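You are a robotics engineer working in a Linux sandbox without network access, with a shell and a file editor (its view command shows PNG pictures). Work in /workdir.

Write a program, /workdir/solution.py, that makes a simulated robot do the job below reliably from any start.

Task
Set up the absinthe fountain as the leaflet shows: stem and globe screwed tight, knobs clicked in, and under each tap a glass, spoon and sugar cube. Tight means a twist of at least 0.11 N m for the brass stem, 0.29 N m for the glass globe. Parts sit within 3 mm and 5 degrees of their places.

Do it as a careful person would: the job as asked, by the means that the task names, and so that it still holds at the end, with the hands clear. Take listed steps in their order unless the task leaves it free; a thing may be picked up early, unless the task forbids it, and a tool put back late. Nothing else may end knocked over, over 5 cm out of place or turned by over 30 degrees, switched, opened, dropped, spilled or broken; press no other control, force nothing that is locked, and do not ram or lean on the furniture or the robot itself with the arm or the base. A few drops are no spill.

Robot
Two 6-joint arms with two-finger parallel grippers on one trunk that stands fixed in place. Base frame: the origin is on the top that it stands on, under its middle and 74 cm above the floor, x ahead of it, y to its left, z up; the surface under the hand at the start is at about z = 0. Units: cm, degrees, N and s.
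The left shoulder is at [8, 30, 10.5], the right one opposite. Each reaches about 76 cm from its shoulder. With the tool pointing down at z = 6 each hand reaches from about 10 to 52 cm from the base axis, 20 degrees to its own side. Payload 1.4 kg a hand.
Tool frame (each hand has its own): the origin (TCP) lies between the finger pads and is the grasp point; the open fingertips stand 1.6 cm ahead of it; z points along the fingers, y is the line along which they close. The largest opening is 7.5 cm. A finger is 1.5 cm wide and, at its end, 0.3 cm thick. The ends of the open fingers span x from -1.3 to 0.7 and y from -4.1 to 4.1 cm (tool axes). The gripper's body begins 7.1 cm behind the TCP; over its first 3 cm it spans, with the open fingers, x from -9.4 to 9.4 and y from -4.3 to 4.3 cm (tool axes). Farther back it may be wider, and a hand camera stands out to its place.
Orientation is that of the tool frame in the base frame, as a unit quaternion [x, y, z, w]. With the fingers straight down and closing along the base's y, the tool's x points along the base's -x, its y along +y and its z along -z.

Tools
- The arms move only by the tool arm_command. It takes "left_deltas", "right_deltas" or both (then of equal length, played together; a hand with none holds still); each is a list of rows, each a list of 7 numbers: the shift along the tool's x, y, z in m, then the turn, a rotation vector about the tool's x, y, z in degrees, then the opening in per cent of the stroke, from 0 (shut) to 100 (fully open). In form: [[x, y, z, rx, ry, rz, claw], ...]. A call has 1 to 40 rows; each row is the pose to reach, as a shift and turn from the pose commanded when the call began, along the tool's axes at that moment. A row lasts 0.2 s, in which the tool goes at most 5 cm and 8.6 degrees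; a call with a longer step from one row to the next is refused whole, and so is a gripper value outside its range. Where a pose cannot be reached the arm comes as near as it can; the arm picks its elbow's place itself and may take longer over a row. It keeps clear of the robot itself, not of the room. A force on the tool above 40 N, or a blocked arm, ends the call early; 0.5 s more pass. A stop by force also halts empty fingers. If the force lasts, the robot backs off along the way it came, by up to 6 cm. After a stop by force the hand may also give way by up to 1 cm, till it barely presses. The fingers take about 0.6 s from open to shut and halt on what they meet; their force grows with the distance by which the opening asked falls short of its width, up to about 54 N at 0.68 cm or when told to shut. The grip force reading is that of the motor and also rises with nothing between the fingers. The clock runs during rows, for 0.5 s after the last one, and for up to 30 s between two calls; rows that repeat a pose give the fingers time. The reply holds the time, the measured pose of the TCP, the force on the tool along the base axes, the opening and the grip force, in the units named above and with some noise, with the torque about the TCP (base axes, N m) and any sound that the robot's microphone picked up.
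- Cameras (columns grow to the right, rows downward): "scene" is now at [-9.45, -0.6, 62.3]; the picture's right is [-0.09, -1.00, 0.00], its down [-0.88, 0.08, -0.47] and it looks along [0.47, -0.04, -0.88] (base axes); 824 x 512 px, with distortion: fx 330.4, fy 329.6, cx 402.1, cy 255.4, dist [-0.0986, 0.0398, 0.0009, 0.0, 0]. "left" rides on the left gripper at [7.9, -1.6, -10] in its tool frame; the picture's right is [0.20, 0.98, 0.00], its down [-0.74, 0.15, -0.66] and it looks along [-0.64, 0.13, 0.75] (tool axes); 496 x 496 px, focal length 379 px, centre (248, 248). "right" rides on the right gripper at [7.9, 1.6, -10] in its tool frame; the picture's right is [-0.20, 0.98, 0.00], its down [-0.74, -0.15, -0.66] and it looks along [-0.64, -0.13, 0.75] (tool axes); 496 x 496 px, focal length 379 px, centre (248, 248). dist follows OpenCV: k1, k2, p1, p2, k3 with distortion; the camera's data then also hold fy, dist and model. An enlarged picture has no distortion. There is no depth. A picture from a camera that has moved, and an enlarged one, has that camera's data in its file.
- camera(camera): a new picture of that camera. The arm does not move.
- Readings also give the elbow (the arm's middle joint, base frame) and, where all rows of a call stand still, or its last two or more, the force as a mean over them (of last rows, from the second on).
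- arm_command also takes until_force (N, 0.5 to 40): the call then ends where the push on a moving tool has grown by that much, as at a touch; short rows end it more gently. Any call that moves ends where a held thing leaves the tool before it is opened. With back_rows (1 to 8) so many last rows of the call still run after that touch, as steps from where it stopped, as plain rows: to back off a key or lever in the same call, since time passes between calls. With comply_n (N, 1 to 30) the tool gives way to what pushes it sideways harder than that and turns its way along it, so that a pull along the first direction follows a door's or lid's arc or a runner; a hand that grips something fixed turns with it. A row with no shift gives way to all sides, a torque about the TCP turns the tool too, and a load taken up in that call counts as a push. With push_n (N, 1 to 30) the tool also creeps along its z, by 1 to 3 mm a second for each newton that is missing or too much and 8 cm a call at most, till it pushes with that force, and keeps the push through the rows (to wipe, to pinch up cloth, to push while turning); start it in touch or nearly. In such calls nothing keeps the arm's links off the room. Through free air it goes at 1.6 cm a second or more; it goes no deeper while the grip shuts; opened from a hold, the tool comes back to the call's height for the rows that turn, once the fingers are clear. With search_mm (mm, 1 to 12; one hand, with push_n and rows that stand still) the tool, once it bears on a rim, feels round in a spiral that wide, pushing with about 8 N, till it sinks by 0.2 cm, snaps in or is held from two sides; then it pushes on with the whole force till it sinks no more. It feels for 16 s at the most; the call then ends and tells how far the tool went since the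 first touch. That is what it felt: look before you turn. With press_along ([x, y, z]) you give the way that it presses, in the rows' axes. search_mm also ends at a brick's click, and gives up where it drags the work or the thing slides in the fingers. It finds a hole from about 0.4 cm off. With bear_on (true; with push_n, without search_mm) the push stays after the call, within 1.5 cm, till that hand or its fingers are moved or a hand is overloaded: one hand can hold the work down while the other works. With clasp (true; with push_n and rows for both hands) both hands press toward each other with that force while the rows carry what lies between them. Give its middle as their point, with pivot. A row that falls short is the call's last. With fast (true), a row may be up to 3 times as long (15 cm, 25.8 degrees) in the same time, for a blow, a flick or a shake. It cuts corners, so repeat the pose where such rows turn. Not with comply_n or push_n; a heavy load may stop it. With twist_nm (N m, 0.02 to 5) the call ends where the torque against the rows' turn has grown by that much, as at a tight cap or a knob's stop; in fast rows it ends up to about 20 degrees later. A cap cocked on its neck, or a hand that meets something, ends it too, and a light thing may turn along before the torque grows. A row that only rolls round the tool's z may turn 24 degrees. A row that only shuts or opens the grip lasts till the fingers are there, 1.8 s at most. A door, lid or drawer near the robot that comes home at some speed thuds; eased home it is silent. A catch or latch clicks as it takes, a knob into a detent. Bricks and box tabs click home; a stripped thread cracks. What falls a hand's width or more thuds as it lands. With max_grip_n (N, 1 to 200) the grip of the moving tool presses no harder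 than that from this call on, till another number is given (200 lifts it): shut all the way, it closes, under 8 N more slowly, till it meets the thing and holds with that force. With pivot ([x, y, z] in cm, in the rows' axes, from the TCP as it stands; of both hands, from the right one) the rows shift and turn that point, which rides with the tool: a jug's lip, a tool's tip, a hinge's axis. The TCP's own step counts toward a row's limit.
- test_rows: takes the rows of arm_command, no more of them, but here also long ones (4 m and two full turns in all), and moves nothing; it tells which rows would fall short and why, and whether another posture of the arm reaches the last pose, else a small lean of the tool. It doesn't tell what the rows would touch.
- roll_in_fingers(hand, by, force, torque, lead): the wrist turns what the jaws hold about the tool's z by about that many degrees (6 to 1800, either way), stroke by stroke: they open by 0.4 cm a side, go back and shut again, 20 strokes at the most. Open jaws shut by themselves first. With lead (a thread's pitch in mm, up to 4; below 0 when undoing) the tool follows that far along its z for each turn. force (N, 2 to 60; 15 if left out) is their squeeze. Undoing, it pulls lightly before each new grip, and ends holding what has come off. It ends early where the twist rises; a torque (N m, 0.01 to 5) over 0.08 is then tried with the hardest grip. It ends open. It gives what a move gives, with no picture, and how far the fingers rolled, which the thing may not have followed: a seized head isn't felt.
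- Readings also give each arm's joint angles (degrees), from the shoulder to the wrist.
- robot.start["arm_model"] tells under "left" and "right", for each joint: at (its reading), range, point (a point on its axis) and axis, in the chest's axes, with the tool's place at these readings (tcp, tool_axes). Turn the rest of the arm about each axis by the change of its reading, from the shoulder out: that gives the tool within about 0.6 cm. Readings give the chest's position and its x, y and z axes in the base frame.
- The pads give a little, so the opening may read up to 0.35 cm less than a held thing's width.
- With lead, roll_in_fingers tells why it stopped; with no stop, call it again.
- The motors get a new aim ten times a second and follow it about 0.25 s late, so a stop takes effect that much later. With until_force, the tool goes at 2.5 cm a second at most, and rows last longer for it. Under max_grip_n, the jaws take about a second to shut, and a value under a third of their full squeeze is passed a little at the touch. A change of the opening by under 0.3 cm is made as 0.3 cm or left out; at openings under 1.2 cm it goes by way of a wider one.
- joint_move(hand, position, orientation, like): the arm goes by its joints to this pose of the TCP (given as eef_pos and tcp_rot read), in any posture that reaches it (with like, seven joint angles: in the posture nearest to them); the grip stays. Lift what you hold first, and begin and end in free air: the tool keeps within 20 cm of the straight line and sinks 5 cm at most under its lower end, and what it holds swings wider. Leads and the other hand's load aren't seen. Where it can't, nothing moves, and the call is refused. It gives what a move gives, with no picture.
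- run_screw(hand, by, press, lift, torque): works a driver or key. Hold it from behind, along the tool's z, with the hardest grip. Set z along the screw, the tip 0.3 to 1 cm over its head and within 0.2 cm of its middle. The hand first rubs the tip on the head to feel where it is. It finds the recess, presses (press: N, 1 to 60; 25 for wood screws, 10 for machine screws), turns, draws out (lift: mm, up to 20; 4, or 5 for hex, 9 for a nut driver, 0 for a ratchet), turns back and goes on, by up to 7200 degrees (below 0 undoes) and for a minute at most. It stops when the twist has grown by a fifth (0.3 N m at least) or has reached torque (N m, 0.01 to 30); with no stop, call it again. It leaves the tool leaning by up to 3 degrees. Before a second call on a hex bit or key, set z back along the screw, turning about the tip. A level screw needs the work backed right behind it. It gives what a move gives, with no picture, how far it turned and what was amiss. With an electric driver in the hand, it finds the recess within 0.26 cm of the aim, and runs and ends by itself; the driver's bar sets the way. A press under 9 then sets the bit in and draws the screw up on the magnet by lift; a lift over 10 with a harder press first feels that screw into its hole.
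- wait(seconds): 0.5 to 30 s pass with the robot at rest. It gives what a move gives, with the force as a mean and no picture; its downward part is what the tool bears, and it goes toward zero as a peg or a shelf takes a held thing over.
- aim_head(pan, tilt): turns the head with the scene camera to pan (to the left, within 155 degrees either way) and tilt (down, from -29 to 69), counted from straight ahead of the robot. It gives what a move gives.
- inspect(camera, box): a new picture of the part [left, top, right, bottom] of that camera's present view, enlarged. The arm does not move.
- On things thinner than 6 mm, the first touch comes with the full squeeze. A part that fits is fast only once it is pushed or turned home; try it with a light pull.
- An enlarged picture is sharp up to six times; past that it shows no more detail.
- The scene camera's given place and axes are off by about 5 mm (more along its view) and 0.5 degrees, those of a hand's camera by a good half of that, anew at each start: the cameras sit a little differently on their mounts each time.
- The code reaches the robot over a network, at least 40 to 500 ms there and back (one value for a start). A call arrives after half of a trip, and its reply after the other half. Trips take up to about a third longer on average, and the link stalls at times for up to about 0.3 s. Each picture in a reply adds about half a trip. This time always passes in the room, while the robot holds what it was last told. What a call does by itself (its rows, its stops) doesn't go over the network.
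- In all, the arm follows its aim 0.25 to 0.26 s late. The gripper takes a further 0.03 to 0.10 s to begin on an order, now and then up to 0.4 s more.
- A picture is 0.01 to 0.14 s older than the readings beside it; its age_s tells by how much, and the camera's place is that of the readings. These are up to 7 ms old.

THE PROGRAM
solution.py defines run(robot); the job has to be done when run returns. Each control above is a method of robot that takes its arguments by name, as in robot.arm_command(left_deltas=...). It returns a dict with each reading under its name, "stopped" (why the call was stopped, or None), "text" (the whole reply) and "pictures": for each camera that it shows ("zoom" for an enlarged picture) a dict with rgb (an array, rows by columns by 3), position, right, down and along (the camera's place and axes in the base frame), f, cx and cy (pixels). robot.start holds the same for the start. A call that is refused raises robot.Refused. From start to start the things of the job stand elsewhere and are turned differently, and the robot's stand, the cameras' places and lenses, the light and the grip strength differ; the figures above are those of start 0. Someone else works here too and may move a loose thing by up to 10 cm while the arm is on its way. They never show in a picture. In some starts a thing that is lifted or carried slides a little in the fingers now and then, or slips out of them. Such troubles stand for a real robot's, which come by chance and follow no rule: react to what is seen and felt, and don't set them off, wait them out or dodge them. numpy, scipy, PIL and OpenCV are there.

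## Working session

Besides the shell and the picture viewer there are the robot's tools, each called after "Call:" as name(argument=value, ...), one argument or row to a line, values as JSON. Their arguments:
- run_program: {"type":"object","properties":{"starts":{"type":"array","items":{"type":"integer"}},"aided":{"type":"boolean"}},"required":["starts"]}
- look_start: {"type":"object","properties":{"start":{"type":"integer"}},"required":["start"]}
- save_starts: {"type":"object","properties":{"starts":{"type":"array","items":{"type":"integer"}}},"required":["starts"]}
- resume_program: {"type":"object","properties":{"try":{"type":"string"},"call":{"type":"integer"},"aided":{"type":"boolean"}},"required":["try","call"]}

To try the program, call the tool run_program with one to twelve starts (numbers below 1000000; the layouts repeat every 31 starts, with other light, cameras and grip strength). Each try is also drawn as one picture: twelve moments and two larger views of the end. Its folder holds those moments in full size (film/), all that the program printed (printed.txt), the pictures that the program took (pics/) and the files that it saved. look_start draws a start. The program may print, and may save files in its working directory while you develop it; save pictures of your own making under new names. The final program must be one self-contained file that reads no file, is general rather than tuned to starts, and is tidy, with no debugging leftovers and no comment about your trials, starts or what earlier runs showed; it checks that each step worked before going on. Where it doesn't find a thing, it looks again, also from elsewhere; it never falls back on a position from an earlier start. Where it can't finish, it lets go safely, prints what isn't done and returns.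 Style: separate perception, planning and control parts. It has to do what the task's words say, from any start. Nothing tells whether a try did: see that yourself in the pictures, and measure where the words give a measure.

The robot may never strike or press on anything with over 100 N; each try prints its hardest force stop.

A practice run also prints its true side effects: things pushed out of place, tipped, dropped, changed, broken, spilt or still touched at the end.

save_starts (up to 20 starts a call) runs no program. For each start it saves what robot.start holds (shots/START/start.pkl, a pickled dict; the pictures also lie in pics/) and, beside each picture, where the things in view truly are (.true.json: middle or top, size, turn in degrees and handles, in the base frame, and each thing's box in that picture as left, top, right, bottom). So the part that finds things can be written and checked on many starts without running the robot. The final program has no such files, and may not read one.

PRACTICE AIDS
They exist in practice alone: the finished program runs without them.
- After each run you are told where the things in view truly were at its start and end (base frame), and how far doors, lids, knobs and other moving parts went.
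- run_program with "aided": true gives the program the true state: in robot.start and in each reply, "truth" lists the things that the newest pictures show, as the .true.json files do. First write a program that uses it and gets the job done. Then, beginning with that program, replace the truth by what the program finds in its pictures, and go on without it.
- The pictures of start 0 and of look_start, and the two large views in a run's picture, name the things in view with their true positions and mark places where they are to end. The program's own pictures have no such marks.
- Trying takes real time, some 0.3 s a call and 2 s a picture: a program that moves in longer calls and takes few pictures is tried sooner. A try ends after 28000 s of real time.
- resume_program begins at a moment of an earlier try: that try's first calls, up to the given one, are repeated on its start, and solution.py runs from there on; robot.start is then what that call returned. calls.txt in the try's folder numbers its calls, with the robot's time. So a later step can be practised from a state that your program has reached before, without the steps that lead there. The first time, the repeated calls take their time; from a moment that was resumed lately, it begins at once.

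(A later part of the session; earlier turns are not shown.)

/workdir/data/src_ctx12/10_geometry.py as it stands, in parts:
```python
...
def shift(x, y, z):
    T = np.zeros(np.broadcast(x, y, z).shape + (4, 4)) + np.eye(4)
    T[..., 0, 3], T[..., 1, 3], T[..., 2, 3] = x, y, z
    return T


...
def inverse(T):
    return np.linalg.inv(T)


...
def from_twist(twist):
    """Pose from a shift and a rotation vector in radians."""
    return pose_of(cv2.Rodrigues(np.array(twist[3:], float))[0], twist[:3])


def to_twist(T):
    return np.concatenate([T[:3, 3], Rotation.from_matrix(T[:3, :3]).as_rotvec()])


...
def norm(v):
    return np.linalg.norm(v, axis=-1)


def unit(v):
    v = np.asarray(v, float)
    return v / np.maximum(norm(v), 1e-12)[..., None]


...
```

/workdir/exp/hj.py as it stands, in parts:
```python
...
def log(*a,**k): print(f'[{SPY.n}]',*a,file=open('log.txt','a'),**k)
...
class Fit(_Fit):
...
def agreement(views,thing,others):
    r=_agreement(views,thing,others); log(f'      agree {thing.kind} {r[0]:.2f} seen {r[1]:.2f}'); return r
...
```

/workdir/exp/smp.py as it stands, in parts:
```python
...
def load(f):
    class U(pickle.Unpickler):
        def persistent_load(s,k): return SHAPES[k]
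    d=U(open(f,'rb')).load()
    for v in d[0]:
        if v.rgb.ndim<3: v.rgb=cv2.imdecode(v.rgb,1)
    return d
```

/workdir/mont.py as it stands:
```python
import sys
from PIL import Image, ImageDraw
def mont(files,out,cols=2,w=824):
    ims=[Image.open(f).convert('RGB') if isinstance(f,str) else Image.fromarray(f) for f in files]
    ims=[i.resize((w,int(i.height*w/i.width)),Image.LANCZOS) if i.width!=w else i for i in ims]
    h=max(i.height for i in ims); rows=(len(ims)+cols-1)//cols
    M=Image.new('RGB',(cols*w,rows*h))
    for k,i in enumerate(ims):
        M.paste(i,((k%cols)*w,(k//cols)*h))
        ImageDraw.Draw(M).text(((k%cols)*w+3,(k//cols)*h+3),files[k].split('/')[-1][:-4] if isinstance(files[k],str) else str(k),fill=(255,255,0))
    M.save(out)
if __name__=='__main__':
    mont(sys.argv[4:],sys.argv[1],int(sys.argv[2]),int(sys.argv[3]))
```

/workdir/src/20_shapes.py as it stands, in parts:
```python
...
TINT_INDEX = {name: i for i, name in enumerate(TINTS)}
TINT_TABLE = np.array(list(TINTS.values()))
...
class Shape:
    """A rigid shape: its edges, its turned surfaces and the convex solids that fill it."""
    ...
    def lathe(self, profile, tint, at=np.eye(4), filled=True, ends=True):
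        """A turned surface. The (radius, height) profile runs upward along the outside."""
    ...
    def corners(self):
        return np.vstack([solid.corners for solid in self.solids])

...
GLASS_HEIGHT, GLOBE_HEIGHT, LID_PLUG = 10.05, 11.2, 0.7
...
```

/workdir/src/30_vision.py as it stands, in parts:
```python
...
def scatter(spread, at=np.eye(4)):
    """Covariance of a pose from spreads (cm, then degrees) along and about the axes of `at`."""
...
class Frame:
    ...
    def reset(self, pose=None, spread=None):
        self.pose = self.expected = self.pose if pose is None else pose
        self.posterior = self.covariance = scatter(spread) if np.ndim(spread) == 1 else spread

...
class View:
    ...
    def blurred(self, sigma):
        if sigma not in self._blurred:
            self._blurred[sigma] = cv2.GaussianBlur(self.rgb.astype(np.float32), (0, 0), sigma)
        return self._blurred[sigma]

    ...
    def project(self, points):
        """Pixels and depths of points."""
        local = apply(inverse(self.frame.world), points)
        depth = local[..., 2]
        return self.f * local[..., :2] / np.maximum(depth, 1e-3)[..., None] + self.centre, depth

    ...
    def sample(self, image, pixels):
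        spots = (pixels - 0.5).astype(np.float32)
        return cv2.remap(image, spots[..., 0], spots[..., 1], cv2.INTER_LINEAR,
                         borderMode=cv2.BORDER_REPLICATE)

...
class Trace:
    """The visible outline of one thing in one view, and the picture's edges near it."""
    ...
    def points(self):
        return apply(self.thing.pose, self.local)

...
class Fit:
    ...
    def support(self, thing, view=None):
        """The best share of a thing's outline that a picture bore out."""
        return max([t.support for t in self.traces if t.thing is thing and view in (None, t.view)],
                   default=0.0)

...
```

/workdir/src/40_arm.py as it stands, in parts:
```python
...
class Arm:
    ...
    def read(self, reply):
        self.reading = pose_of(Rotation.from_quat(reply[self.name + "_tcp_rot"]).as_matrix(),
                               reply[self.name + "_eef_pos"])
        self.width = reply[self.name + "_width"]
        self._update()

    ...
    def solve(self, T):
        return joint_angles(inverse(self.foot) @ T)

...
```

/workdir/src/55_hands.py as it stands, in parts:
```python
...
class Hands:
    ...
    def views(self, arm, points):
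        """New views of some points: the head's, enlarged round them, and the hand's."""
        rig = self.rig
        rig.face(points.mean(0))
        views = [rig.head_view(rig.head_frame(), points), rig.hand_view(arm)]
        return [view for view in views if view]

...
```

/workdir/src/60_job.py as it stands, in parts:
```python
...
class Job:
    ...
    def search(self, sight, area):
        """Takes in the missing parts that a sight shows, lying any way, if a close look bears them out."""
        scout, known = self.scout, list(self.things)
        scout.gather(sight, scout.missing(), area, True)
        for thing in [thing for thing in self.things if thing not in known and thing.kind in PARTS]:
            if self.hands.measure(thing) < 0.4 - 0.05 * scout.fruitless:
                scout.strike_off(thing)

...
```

View /tmp/t.png

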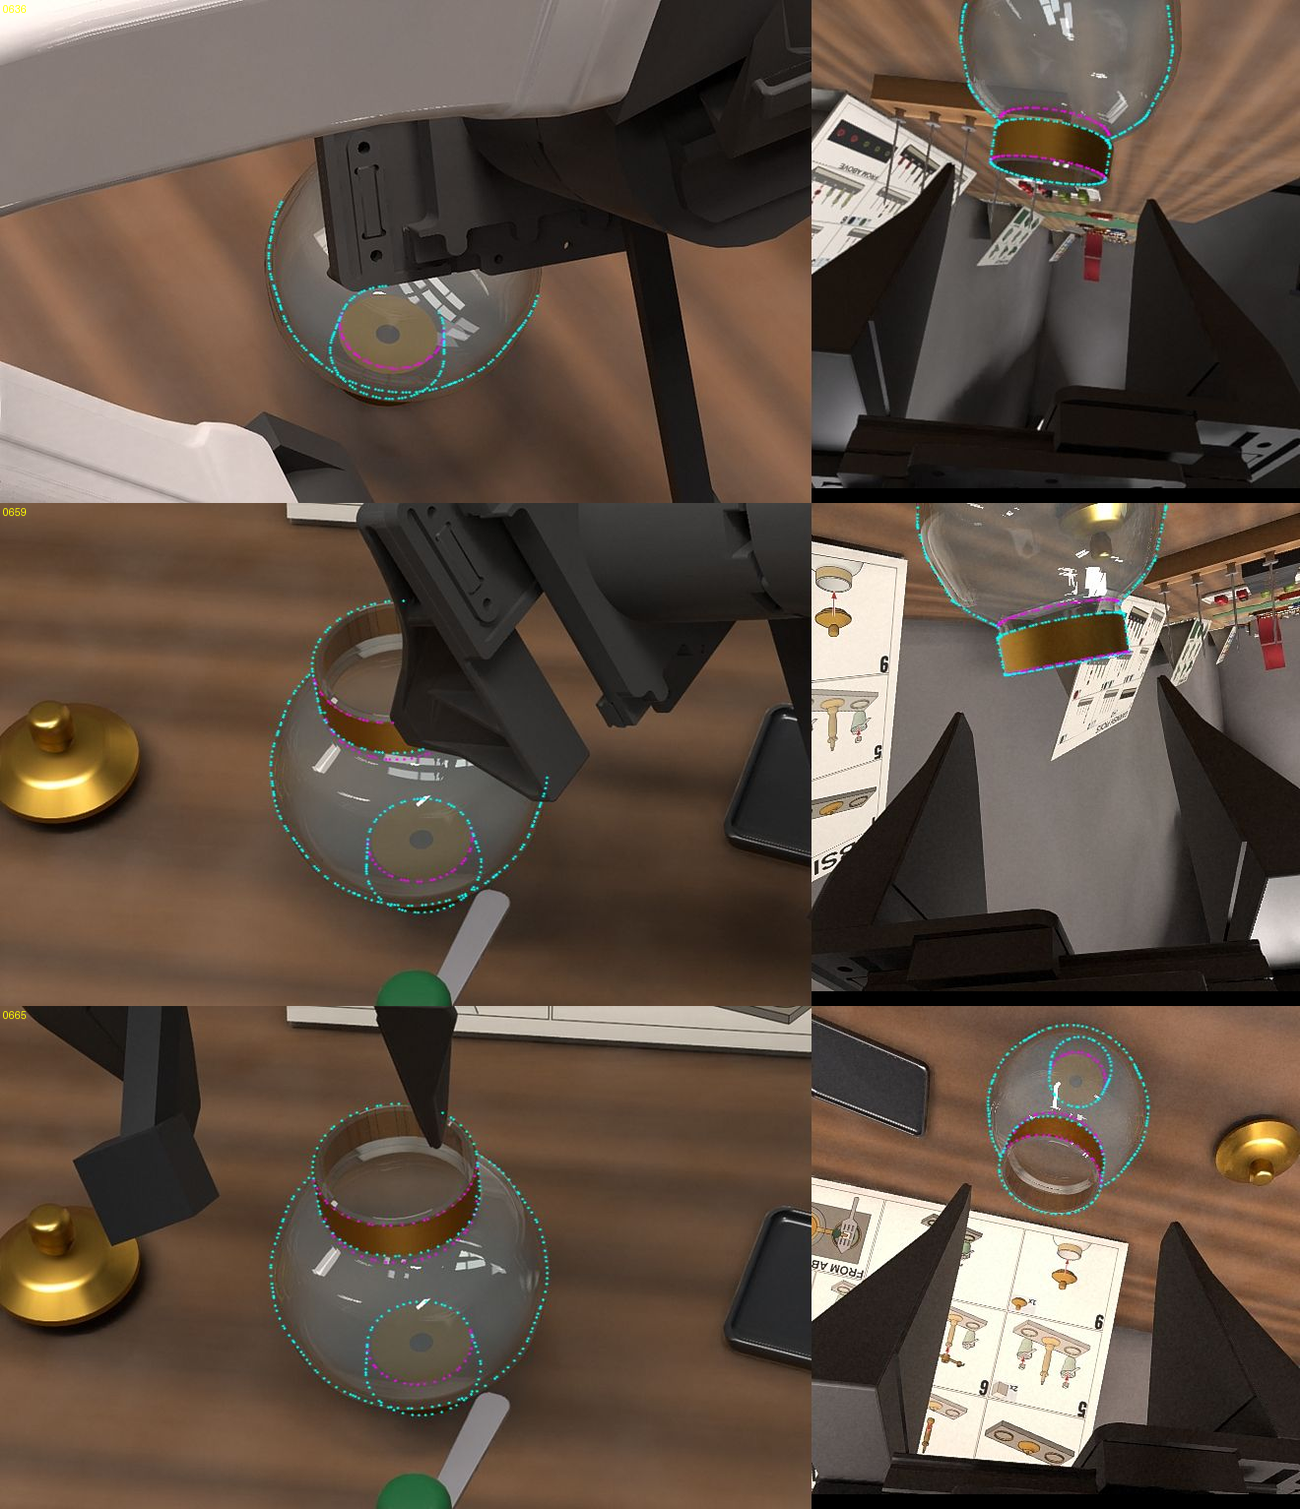

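```bash
cd /workdir && cat exp/smp.py; cat exp/rv2.py | head -50; ls runs/*/smp/*globe* | wc -l; cat exp/dev.py dev.py 2>/dev/null | head -40; cat py; python - <<'E'
import json,glob
f=glob.glob('/workdir/shots/*/pics/*scene*.true.json')[0]
d=json.load(open(f)); d=d if isinstance(d,list) else d.get('things',d)
print([t for t in d if 'globe' in t['name']])
E
```

```text
from dev import *
def load(f):
    class U(pickle.Unpickler):
        def persistent_load(s,k): return SHAPES[k]
    d=U(open(f,'rb')).load()
    for v in d[0]:
        if v.rgb.ndim<3: v.rgb=cv2.imdecode(v.rgb,1)
    return d
import pickle,numpy as np,collections,itertools
R=sum((pickle.load(open(f'data/rv{i}.pkl','rb')) for i in (0,1)),[])
def tot(a): s=sum(x[1] for x in a); return sum(x[0]*x[1] for x in a)/max(s,1e-6),s
def decide(r,floor,g1,g2,second):
    e,(b,s)=r['st'][0][0],tot(r['st'][0][1])
    for i,good,g in ((1,.85,g1),(3,.55,g2)):
        if b<good:
            e2,a=r['st'][i+second]; b2,s2=tot(a)
            if b2>max(b+g,floor) and s2>.8*s: e,b,s=e2,b2,s2
    return e,b
print(len(R))
for floor,(g1,g2),second in itertools.product((.62,.5,.4),((.1,.15),(.06,.1),(.03,.06)),(0,1)):
    c=collections.Counter()
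    for r in R:
        e,b=decide(r,floor,g1,g2,second); c[r['kind']]+=e>.2; c['k%s'%r['k']]+=e>.2
    print(floor,g1,second,sum(v for k,v in c.items() if k[:2] in('k0','k1','k2')),dict(sorted(c.items())))
print('none',sum(r['st'][0][0]>.2 for r in R),'oracle',sum(min(s[0] for s in r['st'])>.2 for r in R),collections.Counter(r['kind'] for r in R))
for kind in sorted({r['kind'] for r in R}):
    d=np.array([decide(r,.4,.06,.1,1) for r in R if r['kind']==kind]); print(kind,'good',np.percentile(d[d[:,0]<.2,1],[1,10,50]).round(2),'bad',np.sort(d[d[:,0]>.25,1]).round(2))
205
"""development helpers: load the sources into one namespace"""
import glob, pickle, time, os, sys
import numpy as np
np.set_printoptions(precision=2,suppress=True,linewidth=200)
for _f in sorted(glob.glob('/workdir/src/[0-9]*.py')):
    exec(compile(open(_f).read(),_f,'exec'),globals())
from PIL import Image
from mont import mont
KIND={'marble base':'base','brass stem':'stem','brass crossarm':'crossarm','green tap knob':'knob','absinthe glass':'glass','glass globe':'globe','brass lid':'lid','slotted spoon':'spoon','sugar cube':'cube'}
def draw(view,things,others=(),scale=1,color=None):
    im=cv2.resize(view.rgb,None,fx=scale,fy=scale,interpolation=cv2.INTER_CUBIC)
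    for th in things:
        t=Trace(view,th,list(others)+list(things),400)
        if not len(t): continue
        for p,r in zip(view.project(t.points())[0]*scale-.5,t.rim):
            cv2.circle(im,(int(p[0]*16),int(p[1]*16)),12,color or ((0,255,255) if r else (255,0,255)),-1,cv2.LINE_AA,4)
    return im
def true_pose(t):
    k=KIND[t['name']]; c=np.array(t['centre'],float)
    if k in('stem','knob'): return None
    T=shift(c[0],c[1],c[2]-t['size'][2]/2 if t['foot_top_z'][0]>.2 else 0)@rot_z(t['yaw'])
    return T@shift(0,2.38,0) if k=='spoon' else T
import types; _m=types.ModuleType('sol'); sys.modules['sol']=_m
for _n,_v in list(globals().items()):
    if isinstance(_v,type): setattr(_m,_v.__name__,_v)
def crash(run,name='crash'): return pickle.load(open(f'/workdir/runs/{run}/{name}.pkl','rb'))[1]
def ck(run,name): return pickle.load(open(f'/workdir/runs/{run}/ck/{name}.pkl','rb'))[1]
#!/bin/bash
PYTHONPATH=$PYTHONPATH:/workdir:/workdir/exp exec python "$@"
[{'name': 'glass globe', 'centre': [45.7, 15.4, 5.6], 'size': [9.6, 9.6, 11.2], 'yaw': 15.0, 'tilt': 0, 'foot_top_z': [0.0, 11.2], 'box': [260, 173, 307, 227]}]
```

```bash
cd /workdir && cat > exp/gw1.py <<'E'
from smp import *
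fs=sorted(glob.glob('runs/*/smp/*globe*'))
offs=np.arange(-0.8,0.81,0.04); acc=collections.defaultdict(list)
for f in fs:
    try: views,thing,others,spread,tr,held=load(f)
    except Exception as e: continue
    if norm(thing.middle-tr)>0.16: continue
    for v in views:
        t=Trace(v,thing,others,400)
        if not t.usable or t.scale<18: continue
        P=t.points(); px,d=v.project(P); sc=v.f/d
        line=px[:,None]+offs[:,None]*sc[:,None,None]*t.normals[:,None]
        im=np.log(v.blurred(0.7)+20); c=v.sample(im,line); ch=(c[:,:-2]-c[:,2:])
        for lo,hi in ((1.7,2.9),(2.9,3.6),(3.6,5.4),(5.4,6.3),(6.3,7.9),(7.9,9.2)):
            m=(t.tints==TINT_INDEX['clear'])&(t.local[:,2]>lo)&(t.local[:,2]<hi)
            if m.sum()>3: acc[lo,'hand' if v.size[0]==496 else 'head'].append(np.stack([np.median(norm(ch[m]),0),np.median(ch[m]@TINT_TABLE[TINT_INDEX['clear']],0)]))
print(' '*16,' '.join('%3d'%round(100*o) for o in offs[1:-1]))
for k in sorted(acc):
    a=np.mean(acc[k],0)
    for r in a: print(f'{k[0]} {k[1]} {len(acc[k]):3d}    ',' '.join('%3d'%round(1000*x) for x in r))
E
./py exp/gw1.py
```

```text
                 -76 -72 -68 -64 -60 -56 -52 -48 -44 -40 -36 -32 -28 -24 -20 -16 -12  -8  -4   0   4   8  12  16  20  24  28  32  36  40  44  48  52  56  60  64  68  72  76
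1.7 hand   2      91 140 168 173 211 207 164 187 166 282 190 171 206 285 225 139 161 194 141  57  38  38  34  30  26  29  24  26  23  25  24  22  26  21  25  22  27  23  26
1.7 hand   2       0   6  12  48  87  77  22  29  22  16  -8 -10  12  20  71  75  93 103  88  33  -2   1  -3   1  -7  -6  -3   1   2   4   6   2   0   2   6   4   5   2   2
1.7 head   1      17  21  22  23  28  67  94 110  54  82  59  52  66  43  70  98 112 260 555 552 270  69  23  33  27  34  32  27  40  31  26  29  28  28  30  41  27  37  36
1.7 head   1     -12 -16 -16 -12  -1  16  32  31  28  47  47  23  15  36  49  53  83 204 399 407 232  62 -13 -12  -8  -6   9  10  12  -2  -6  -9 -15 -18   0  -1  -4   4  -3
2.9 hand  12      37  36  43  43  40  46  52  57  66  72  75 105 114 116 111 111 112 151 146 149 184 120  70  68  62 105 145  93  29  33  79  93  42  25  42  15  19  42  97
2.9 hand  12       6   6   3   3   6   9  10  10  11  12  10   8   8   8   7  12  15  13  13  17  19  19   8   6   4  -3 -10  -2   5   4   0  -2  -2  -1   0  -2  -3  -1   2
2.9 head  41      47  40  43  39  58  73  77  73  74  69  87 122 121 144 170 161 144 188 205 200 323 390 391 261 151 118 103 109 113 118 120 118 118 108  88  72  59  65  60
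2.9 head  41       1   1   1   1   2   1   1   3   6  10  12  17  24  29  21  12   8  11  19  44  73  87  84  69  49  24   2 -10 -19 -31 -40 -39 -37 -31 -21 -11  -7  -3  -3
3.6 hand  54      60  75  84  71  77  74  88  91 100 101 111 111 136 135 147 135 143 160 177 241 219 184 133 107  80  60  55  45  34  31  31  44  43  46  37  40  40  35  36
3.6 hand  54       5   5   5   5   6   9  11  13  14  13  14  12  12   8   1   2   7  17  18  15  12   9  10   9   8   4   2   0   1   0   0   0   0  -1  -1  -2  -1   0   1
3.6 head  49      33  36  39  43  50  60  72  89 105 124 123 123 127 143 138 143 130 141 139 159 184 254 263 156  63  53  47  48  43  45  37  37  35  36  38  37  42  38  37
3.6 head  49       6   6   7   8  10  11  13  14  16  20  26  31  32  23  13   1   2  14  21  25  21  17  15  19  16   9   4   1   2   1   1   1   1   1   1   1   1   0   0
5.4 hand  54      59  62  62  70  72  83  88  96 104 107 121 124 149 136 136 134 141 172 207 240 167 112  87  65  57  44  39  36  29  31  34  33  34  32  30  33  33  39  36
5.4 hand  54       4   4   5   4   4   4   5   7   8   8   7   9  12  10   9   6   4   8  15  20  15   7   2   0  -1   0  -1  -1  -1  -1  -1   0   0   1   1   1   0   0   0
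5.4 head  49      51  66  76  71  65  65  78  89  97  94  82  95 112 126 127 107 100 106 137 226 256 205 128  59  29  27  26  28  30  26  25  25  19  17  31  30  22  18  18
5.4 head  49       7   9   9   8   8  13  15  13  13  15  15  18  20  13   7  10  15  21  26  20   7  -2  -3  -1  -1  -3   0   3   3   2   2   1   0  -1  -2  -2   0   2   3
6.3 hand  71      45  46  51  58  64  71  77  78  85  95  88 105 122 113 103 120 130 137 149 189 151 100  84  61  44  34  34  31  30  29  29  31  32  33  34  32  30  31  33
6.3 hand  71       3   3   3   3   3   3   2   3   4   4   6  10  11  11  10   8   6   9  18  22  18  10   5   2   2   1   0   0   0   0   0  -1   0  -1  -2  -2  -1   0   0
6.3 head  48      33  33  33  40  56  61  89  96  95 103 107  92 125 154 133 112 128 116 141 226 238 147  86  43  27  24  23  20  21  20  24  26  31  39  28  34  21  20  24
6.3 head  48       2   2   2   3   3   3   3   7  10  14  16  16  19  19  21  23  23  21  31  35  31  21  14   7   2   0  -1  -1  -1   0  -2  -3  -2  -1   0   0  -1  -1   0
7.9 hand  71      39  41  39  40  43  45  49  52  57  61  65  62  64  71  89  96  86  81  83  98 134 158 143  97  55  39  31  27  25  24  24  24  24  22  23  24  24  24  24
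7.9 hand  71       2   3   2   2   1   2   2   1   1   0   0   0   2   6  10  12  10   6   4   6  11  15  16  12   6   2   1   0   0   0  -1   0   0   0   0  -1  -1  -1   0
```

```bash
cd /workdir && cat > exp/gw2.py <<'E'
from smp import *
import dev
part=int(sys.argv[1])
OUT=[(1.9, 1.6), (3.1, 2.2), (3.9, 2.9), (4.3, 3.6), (4.77, 5.4), (4.72, 6.3), (4.15, 7.9),(3.5, 8.5), (2.54, 9.2), (2.54, 9.7)]
NEW=[(1.9, 1.6), (3.1, 2.15), (3.95, 2.9), (4.38, 3.6), (4.79, 5.4), (4.72, 6.3), (4.15, 7.9),(3.55, 8.57), (2.54, 9.25), (2.54, 9.7)]
def inner(p,d):
    p=np.array(p,float); t=unit(np.gradient(p,axis=0)); return (p-d*np.column_stack([t[:,1],-t[:,0]]))[2:-2]
def make(p,d=0,tint='clear'):
    s=Shape().lathe([(0, 0), (2.12, 0), (1.9, 1.6), (1.5, 1.6)], "brass").lathe(p,'clear')
    if d: s.lathe(inner(p,d),tint,filled=False,ends=False)
    return s.lathe([(2.5, 9.7), (2.68, 9.7), (2.68, GLOBE_HEIGHT), (0, GLOBE_HEIGHT)], "brass")
V={'old':make(OUT),'new':make(NEW),'in.26':make(NEW,.26)}
fs=sorted(glob.glob('runs/*/smp/*globe*'))[part::2]; R=[]
for f in fs:
    try: views,thing,others,spread,tr,held=load(f)
    except Exception as e: continue
    if not held: continue
    fr=thing.frame; P0=thing.pose; rng=np.random.default_rng(1); e0=norm(thing.middle-tr)
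    T=inverse(fr.parent.world)@shift(*(tr-thing.middle))@P0
    cov=scatter((0.35,0.09,0.2,1,3,1),inverse(T))
    for k in range(3):
        st=T@from_twist(rng.multivariate_normal(np.zeros(6),cov))
        for name,sh in V.items():
            thing.shape=sh
            for mode,vs in (('hand',views[-1:]),('both',views)):
                fr.reset(st,cov); F=Fit([(v,thing) for v in vs],others)
                R.append((f,e0,k,name,mode,norm(thing.middle-tr),F.support(thing),agreement(vs,thing,others)[0]))
pickle.dump(R,open(f'data/gw{part}.pkl','wb'))
E
cat > exp/gw3.py <<'E'
import pickle,numpy as np
R=sum((pickle.load(open(f'data/gw{i}.pkl','rb')) for i in (0,1)),[])
for mode in sorted({r[4] for r in R}):
  for name in dict.fromkeys(r[3] for r in R):
    d=np.array([r[5:] for r in R if r[3]==name and r[4]==mode]); print(mode,name,len(d),'err pct',np.percentile(d[:,0],[25,50,75,90]).round(2),'>0.4: %.2f'%(d[:,0]>.4).mean(),'support good',np.percentile(d[d[:,0]<.25,1],[5,50]).round(2),'bad',np.percentile(d[d[:,0]>.5,1],[50,90]).round(2))
E
time (OMP_NUM_THREADS=1 ./py exp/gw2.py 0 & OMP_NUM_THREADS=1 ./py exp/gw2.py 1; wait); python exp/gw3.py
```

```text
both old 342 err pct [0.15 0.2  0.28 0.39] >0.4: 0.10 support good [0.5  0.56] bad [0.56 0.65]
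both new 342 err pct [0.14 0.21 0.31 0.43] >0.4: 0.12 support good [0.52 0.59] bad [0.63 0.66]
both in.26 342 err pct [0.15 0.22 0.29 0.41] >0.4: 0.11 support good [0.49 0.58] bad [0.58 0.61]
hand old 342 err pct [0.24 0.37 0.6  0.85] >0.4: 0.47 support good [0.   0.53] bad [0.53 0.62]
hand new 342 err pct [0.24 0.36 0.62 0.86] >0.4: 0.43 support good [0.42 0.6 ] bad [0.52 0.62]
hand in.26 342 err pct [0.24 0.33 0.46 0.72] >0.4: 0.35 support good [0.   0.58] bad [0.51 0.58]
real	2m18.750s
user	4m29.036s
sys	0m0.419s
```

```bash
cd /workdir && ls runs/*/smp/* | wc -l; cat > exp/rc1.py <<'E'
from smp import *
part=int(sys.argv[1]); R=[]
for f in sorted(glob.glob('runs/0[45]*/smp/*'))[part::2]:
    try: views,thing,others,spread,tr,held=load(f)
    except Exception as e: continue
    fr=thing.frame; e1=norm(thing.middle-tr)
    borne,seen=agreement(views,thing,others)
    if borne>0.55 or seen==0: continue
    start=fr.pose; alts=[]
    for factor in (1,3):
        fr.reset(start)
        for scale in (factor,.5):
            fr.reset(spread=spread*scale**2); Fit([(v,thing) for v in views],others)
        b,s=agreement(views,thing,others); mv=to_twist(inverse(start)@fr.pose)
        alts.append((b,s,math.sqrt(mv@np.linalg.solve(spread,mv)),norm(thing.middle-tr),thing.corners()[:,2].min()))
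    R.append((f,thing.kind,held,borne,seen,e1,alts))
pickle.dump(R,open(f'data/rc{part}.pkl','wb'))
E
time (OMP_NUM_THREADS=1 ./py exp/rc1.py 0 & OMP_NUM_THREADS=1 ./py exp/rc1.py 1; wait); python - <<'E'
import pickle,numpy as np
R=sum((pickle.load(open(f'/workdir/data/rc{i}.pkl','rb')) for i in (0,1)),[]); print(len(R))
for f,k,h,b,s,e,alts in R:
    for b2,s2,m,e2,z in alts:
        if b2-b>0.1 and b2>.48 and s2>.8*s and b2-b<0.04+0.04*m: print(f[5:],h,'%.2f->%.2f seen %.2f mahal %.1f err %.2f->%.2f z %.1f'%(b,b2,s,m,e,e2,z))
E
```

```text
4371
386
046_start2/smp/0515_09_crossarm.pkl False 0.51->0.70 seen 1.26 mahal 5.0 err 0.15->0.28 z 16.4
047_start6/smp/0472_16_cube.pkl True 0.47->0.61 seen 0.89 mahal 3.5 err 2.40->2.35 z 13.9
049_start12/smp/0776_17_globe.pkl False 0.49->0.59 seen 1.32 mahal 2.0 err 0.22->0.27 z 19.4
049_start12/smp/0776_17_globe.pkl False 0.49->0.60 seen 1.32 mahal 5.5 err 0.22->0.26 z 19.4
049_start12/smp/0821_17_globe.pkl False 0.43->0.63 seen 1.27 mahal 6.3 err 0.27->0.26 z 19.4
049_start7/smp/0376_17_cube.pkl True 0.35->0.54 seen 1.32 mahal 12.8 err 0.25->0.26 z 6.3
049_start7/smp/0586_13_cube.pkl False 0.50->0.62 seen 1.90 mahal 4.3 err 0.11->0.05 z 12.4
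050_start13/smp/0811_05_glass.pkl False 0.53->0.63 seen 0.81 mahal 3.2 err 0.17->0.23 z 2.1
050_start14/smp/0672_12_cube.pkl False 0.49->0.64 seen 1.52 mahal 3.1 err 0.06->0.05 z 12.4
052_start0/smp/1044_14_cube.pkl False 0.49->0.64 seen 1.00 mahal 2.9 err 0.18->0.20 z 12.4
052_start0/smp/1131_14_cube.pkl False 0.51->0.64 seen 2.00 mahal 3.2 err 0.15->0.14 z 12.4
058_start23/smp/0438_13_cube.pkl False 0.45->0.64 seen 2.00 mahal 5.0 err 0.09->0.05 z 12.4
058_start25/smp/0622_11_cube.pkl False 0.51->0.63 seen 1.28 mahal 5.8 err 0.12->0.13 z 12.4
058_start25/smp/0649_16_globe.pkl True 0.38->0.55 seen 1.32 mahal 7.3 err 1.11->0.20 z 20.7
058_start25/smp/0666_16_globe.pkl True 0.39->0.56 seen 1.34 mahal 8.3 err 1.17->0.15 z 23.3
058_start55/smp/0440_16_cube.pkl True 0.39->0.49 seen 1.25 mahal 2.0 err 0.36->0.59 z 13.8
058_start55/smp/0751_16_cube.pkl False 0.36->0.55 seen 1.56 mahal 3.8 err 0.10->0.07 z 12.4
058_start55/smp/1095_03_globe.pkl False 0.50->0.61 seen 1.23 mahal 3.1 err 0.21->0.25 z 19.3
058_start55/smp/1104_16_cube.pkl False 0.50->0.63 seen 0.88 mahal 3.0 err 0.11->0.14 z 12.4
046_start2/smp/0515_13_cube.pkl False 0.51->0.62 seen 1.00 mahal 2.1 err 0.07->0.15 z 12.4
046_start5/smp/0716_04_globe.pkl False 0.50->0.65 seen 1.29 mahal 4.4 err 0.14->0.18 z 19.3
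046_start5/smp/0761_04_globe.pkl False 0.52->0.67 seen 1.24 mahal 3.1 err 0.16->0.15 z 19.3
047_start10/smp/0815_10_cube.pkl False 0.55->0.65 seen 1.82 mahal 3.3 err 0.09->0.06 z 12.4
047_start8/smp/0754_17_globe.pkl False 0.54->0.66 seen 1.33 mahal 2.3 err 0.06->0.09 z 19.2
049_start11/smp/0118_19_knob.pkl True 0.46->0.59 seen 1.08 mahal 7.1 err 1.24->0.86 z 2.2
049_start12/smp/0283_06_glass.pkl False 0.38->0.53 seen 0.22 mahal 3.6 err 0.10->0.45 z 2.1
049_start13/smp/0446_11_cube.pkl True 0.41->0.52 seen 1.34 mahal 4.9 err 0.23->0.30 z 12.8
049_start13/smp/0446_11_cube.pkl True 0.41->0.54 seen 1.34 mahal 7.4 err 0.23->0.25 z 12.8
049_start14/smp/0539_11_cube.pkl False 0.50->0.60 seen 1.64 mahal 5.8 err 0.07->0.09 z 12.4
050_start13/smp/0581_12_cube.pkl False 0.45->0.60 seen 1.63 mahal 4.6 err 0.18->0.13 z 12.5
050_start13/smp/0742_04_globe.pkl False 0.42->0.53 seen 1.32 mahal 4.5 err 0.26->0.28 z 19.4
050_start13/smp/0742_13_cube.pkl False 0.42->0.52 seen 1.00 mahal 6.6 err 0.05->0.93 z 12.4
050_start13/smp/0811_04_globe.pkl False 0.49->0.64 seen 1.04 mahal 6.8 err 0.30->0.31 z 19.4
050_start13/smp/0864_11_spoon.pkl False 0.42->0.60 seen 1.32 mahal 3.6 err 0.08->0.17 z 12.2
050_start14/smp/0672_11_cube.pkl False 0.52->0.64 seen 2.00 mahal 2.4 err 0.06->0.10 z 12.4
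050_start15/smp/0521_12_cube.pkl False 0.51->0.65 seen 1.54 mahal 6.6 err 0.09->0.08 z 12.4
050_start6/smp/0747_04_globe.pkl False 0.40->0.61 seen 0.94 mahal 5.3 err 0.12->0.28 z 19.4
052_start0/smp/0064_08_stem.pkl True 0.30->0.50 seen 1.62 mahal 6.0 err 1.63->0.19 z 0.6
052_start0/smp/0919_17_cube.pkl False 0.53->0.65 seen 2.00 mahal 3.2 err 0.17->0.14 z 12.4
052_start2/smp/1395_17_globe.pkl False 0.48->0.59 seen 1.37 mahal 5.6 err 0.06->0.18 z 19.3
058_start25/smp/0656_16_globe.pkl True 0.40->0.56 seen 1.32 mahal 7.9 err 1.08->0.14 z 20.9
058_start55/smp/0922_03_globe.pkl False 0.51->0.63 seen 0.81 mahal 5.8 err 0.35->0.27 z 19.4
058_start55/smp/0994_16_cube.pkl False 0.45->0.60 seen 1.00 mahal 2.7 err 0.09->0.17 z 12.4
058_start55/smp/1037_03_globe.pkl False 0.51->0.62 seen 1.49 mahal 3.8 err 0.13->0.24 z 19.3
058_start55/smp/1037_16_cube.pkl False 0.49->0.64 seen 1.29 mahal 3.6 err 0.09->0.10 z 12.4
real	3m25.830s
user	6m30.116s
sys	0m11.580s
```

```bash
cd /workdir && python - <<'E'
import re,glob,collections,numpy as np
D=collections.defaultdict(list)
for f in sorted(glob.glob('/workdir/runs/0[45]*/log.txt')):
    L=open(f).read().split('\n')
    for i,l in enumerate(L):
        m=re.match(r'\[\d+\] reach (\w+)',l)
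        if m:
            for l2 in L[i+1:i+5]:
                m2=re.match(r'\[\d+\]\s+fit [\d.]+s (\w+) ([\d./]+) mv ([\d.]+),',l2)
                if m2:
                    if m2[1]==m[1]: D[m[1]].append(max(map(float,m2[2].split('/'))))
                    break
for k,v in D.items(): print(k,len(v),np.sort(v)[:16],np.median(v))
E
```

```text
stem 79 [0.   0.75 0.76 0.77 0.77 0.78 0.78 0.81 0.81 0.82 0.82 0.82 0.83 0.83
 0.83 0.83] 0.84
glass 125 [0.   0.   0.   0.   0.69 0.69 0.7  0.7  0.71 0.71 0.72 0.72 0.72 0.73
 0.73 0.73] 0.76
spoon 112 [0.58 0.67 0.73 0.74 0.74 0.74 0.75 0.75 0.75 0.75 0.75 0.75 0.75 0.76
 0.76 0.76] 0.81
cube 97 [0.   0.   0.   0.   0.52 0.62 0.65 0.68 0.69 0.69 0.69 0.7  0.7  0.71
 0.71 0.71] 0.74
crossarm 48 [0.71 0.71 0.72 0.73 0.73 0.73 0.73 0.74 0.74 0.74 0.75 0.75 0.75 0.75
 0.75 0.75] 0.77
knob 105 [0.   0.   0.68 0.73 0.75 0.76 0.76 0.77 0.77 0.77 0.77 0.78 0.79 0.79
 0.8  0.8 ] 0.83
globe 43 [0.39 0.52 0.52 0.52 0.54 0.54 0.55 0.55 0.56 0.56 0.56 0.57 0.57 0.57
 0.57 0.58] 0.59
lid 39 [0.55 0.56 0.57 0.59 0.6  0.63 0.68 0.71 0.72 0.74 0.74 0.74 0.74 0.76
 0.77 0.77] 0.8
```

```bash
cd /workdir && python - <<'E'
import re,glob,collections,numpy as np
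for f in sorted(glob.glob('/workdir/runs/05[468]*/log.txt')):
    L=open(f).read().split('\n')
    for i,l in enumerate(L):
        m=re.match(r'\[\d+\] tighten (\w+)\S.*\] (\w+) tilt (\d+)',l)
        if m:
            M=[];Y=[];F=[]
            for l2 in L[i+1:i+40]:
                m2=re.search(r'ease F \[(.*?)\] M \[(.*?)\].*yaw (\S+)',l2)
                if not m2: break
                M.append(float(m2[2].split(',')[2])); Y.append(float(m2[3])); F.append(np.hypot(*map(float,m2[1].split(',')[:2])))
            print(f[14:25],m[1][:5].ljust(5),m[2][0],m[3],'twist %.1f'%(0.3+0.1*(len(M)-2)),'turn %.0f'%((Y[0]-Y[-1]+180)%360-180),'Fmax %.0f'%max(F),' '.join('%d'%(100*x) for x in M))
E
```

```text
054_start16 stem  r 52 twist 2.4 turn 20 Fmax 7 15 5 11 14 11 10 1 17 13 10 13 12 18 15 12 24 13 11 24 19 66 67 53
054_start16 globe l 56 twist 1.9 turn 20 Fmax 7 -4 9 12 7 15 19 8 22 11 15 16 34 26 33 36 50 52 21
054_start18 stem  r 52 twist 2.0 turn 19 Fmax 4 -6 3 10 9 8 7 10 11 16 8 12 13 17 16 18 14 35 54 40
054_start18 globe r 64 twist 2.2 turn 24 Fmax 5 0 -4 8 5 9 8 10 5 12 6 10 19 17 17 20 25 21 48 51 57 30
054_start19 stem  r 44 twist 1.8 turn 28 Fmax 5 -6 -4 3 11 8 12 7 11 19 7 17 19 17 22 60 44 26
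054_start19 globe l 72 twist 1.9 turn 23 Fmax 4 7 12 14 16 13 21 19 15 28 23 19 32 38 35 47 50 70 51
054_start20 stem  r 52 twist 2.0 turn 22 Fmax 5 5 9 8 10 14 13 4 11 14 13 13 20 21 21 24 19 56 72 52
054_start20 globe r 64 twist 2.1 turn 21 Fmax 5 -3 3 7 2 17 16 22 13 22 24 27 16 28 25 31 42 46 67 62 26
054_start21 stem  l 52 twist 1.8 turn 17 Fmax 6 4 6 13 9 15 20 18 19 20 19 16 19 23 24 34 34 8
054_start21 globe l 72 twist 2.1 turn 24 Fmax 5 -5 7 21 14 18 14 15 15 17 24 26 25 22 28 35 42 36 54 61 24
056_start22 stem  l 52 twist 1.8 turn 21 Fmax 6 1 6 14 14 14 15 16 23 14 20 24 25 25 16 47 62 28
056_start22 globe r 64 twist 2.1 turn 25 Fmax 5 -6 -2 7 9 9 7 2 6 6 17 23 15 18 18 32 39 41 56 61 32
056_start23 stem  l 52 twist 2.8 turn 91 Fmax 11 3 5 5 12 8 11 7 11 5 10 7 9 9 12 10 12 -1 7 13 12 12 9 15 7 10 4 -5
056_start23 stem  l 52 twist 1.7 turn 19 Fmax 4 -1 13 13 16 22 22 15 13 23 22 23 33 24 51 67 27
056_start23 globe l 64 twist 1.8 turn 21 Fmax 4 7 7 16 18 21 17 22 24 23 24 30 34 42 49 56 66 21
056_start24 stem  r 60 twist 2.0 turn 23 Fmax 6 -10 10 6 8 8 8 16 21 14 12 18 21 23 17 25 25 66 65 26
056_start24 globe r 80 twist 2.0 turn 22 Fmax 5 -3 10 15 17 19 19 16 20 24 19 18 26 43 35 37 44 53 64 28
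056_start25 stem  r 52 twist 1.8 turn 22 Fmax 4 13 10 12 15 10 13 13 10 13 17 12 23 20 18 59 56 45
056_start26 stem  r 52 twist 2.6 turn 21 Fmax 5 -2 4 2 10 9 15 11 11 13 8 11 11 9 6 10 10 6 16 10 17 15 22 32 34 20
056_start48 stem  r 44 twist 2.0 turn 25 Fmax 6 -7 -7 10 7 -2 6 12 8 9 15 11 15 18 19 28 17 72 71 42
056_start48 globe r 64 twist 2.6 turn 28 Fmax 8 -11 -8 9 8 8 12 7 9 8 16 11 4 12 18 15 16 3 34 37 34 44 45 56 60 34
058_start23 stem  l 52 twist 1.7 turn 21 Fmax 7 9 11 20 16 14 16 19 20 15 17 20 25 21 53 57 23
058_start23 globe l 72 twist 1.8 turn 18 Fmax 7 6 9 12 17 15 15 21 19 16 21 26 25 23 30 51 54 22
058_start25 stem  r 52 twist 2.1 turn 20 Fmax 5 -7 9 6 14 7 11 11 14 11 14 16 13 11 19 13 19 27 56 65 20
058_start25 globe r 56 twist 1.8 turn 22 Fmax 4 5 9 10 14 16 8 14 14 16 19 28 34 42 35 70 50 35
058_start26 stem  r 52 twist 2.9 turn 33 Fmax 6 -6 -10 -10 -9 6 -7 -2 6 3 3 9 4 8 11 2 2 8 3 7 11 14 10 14 9 14 45 49 26
058_start26 globe l 64 twist 1.8 turn 20 Fmax 4 8 13 9 12 11 13 16 17 19 24 26 30 35 42 52 54 48
058_start55 stem  r 60 twist 1.9 turn 20 Fmax 7 5 13 11 5 15 19 9 9 16 16 17 20 28 20 19 44 54 15
058_start55 globe r 80 twist 1.8 turn 29 Fmax 7 12 15 18 16 19 17 19 19 21 24 23 28 27 26 28 42 47
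058_start55 globe r 80 twist 1.2 turn 3 Fmax 7 -11 14 10 18 20 21 19 27 50 57 20
```

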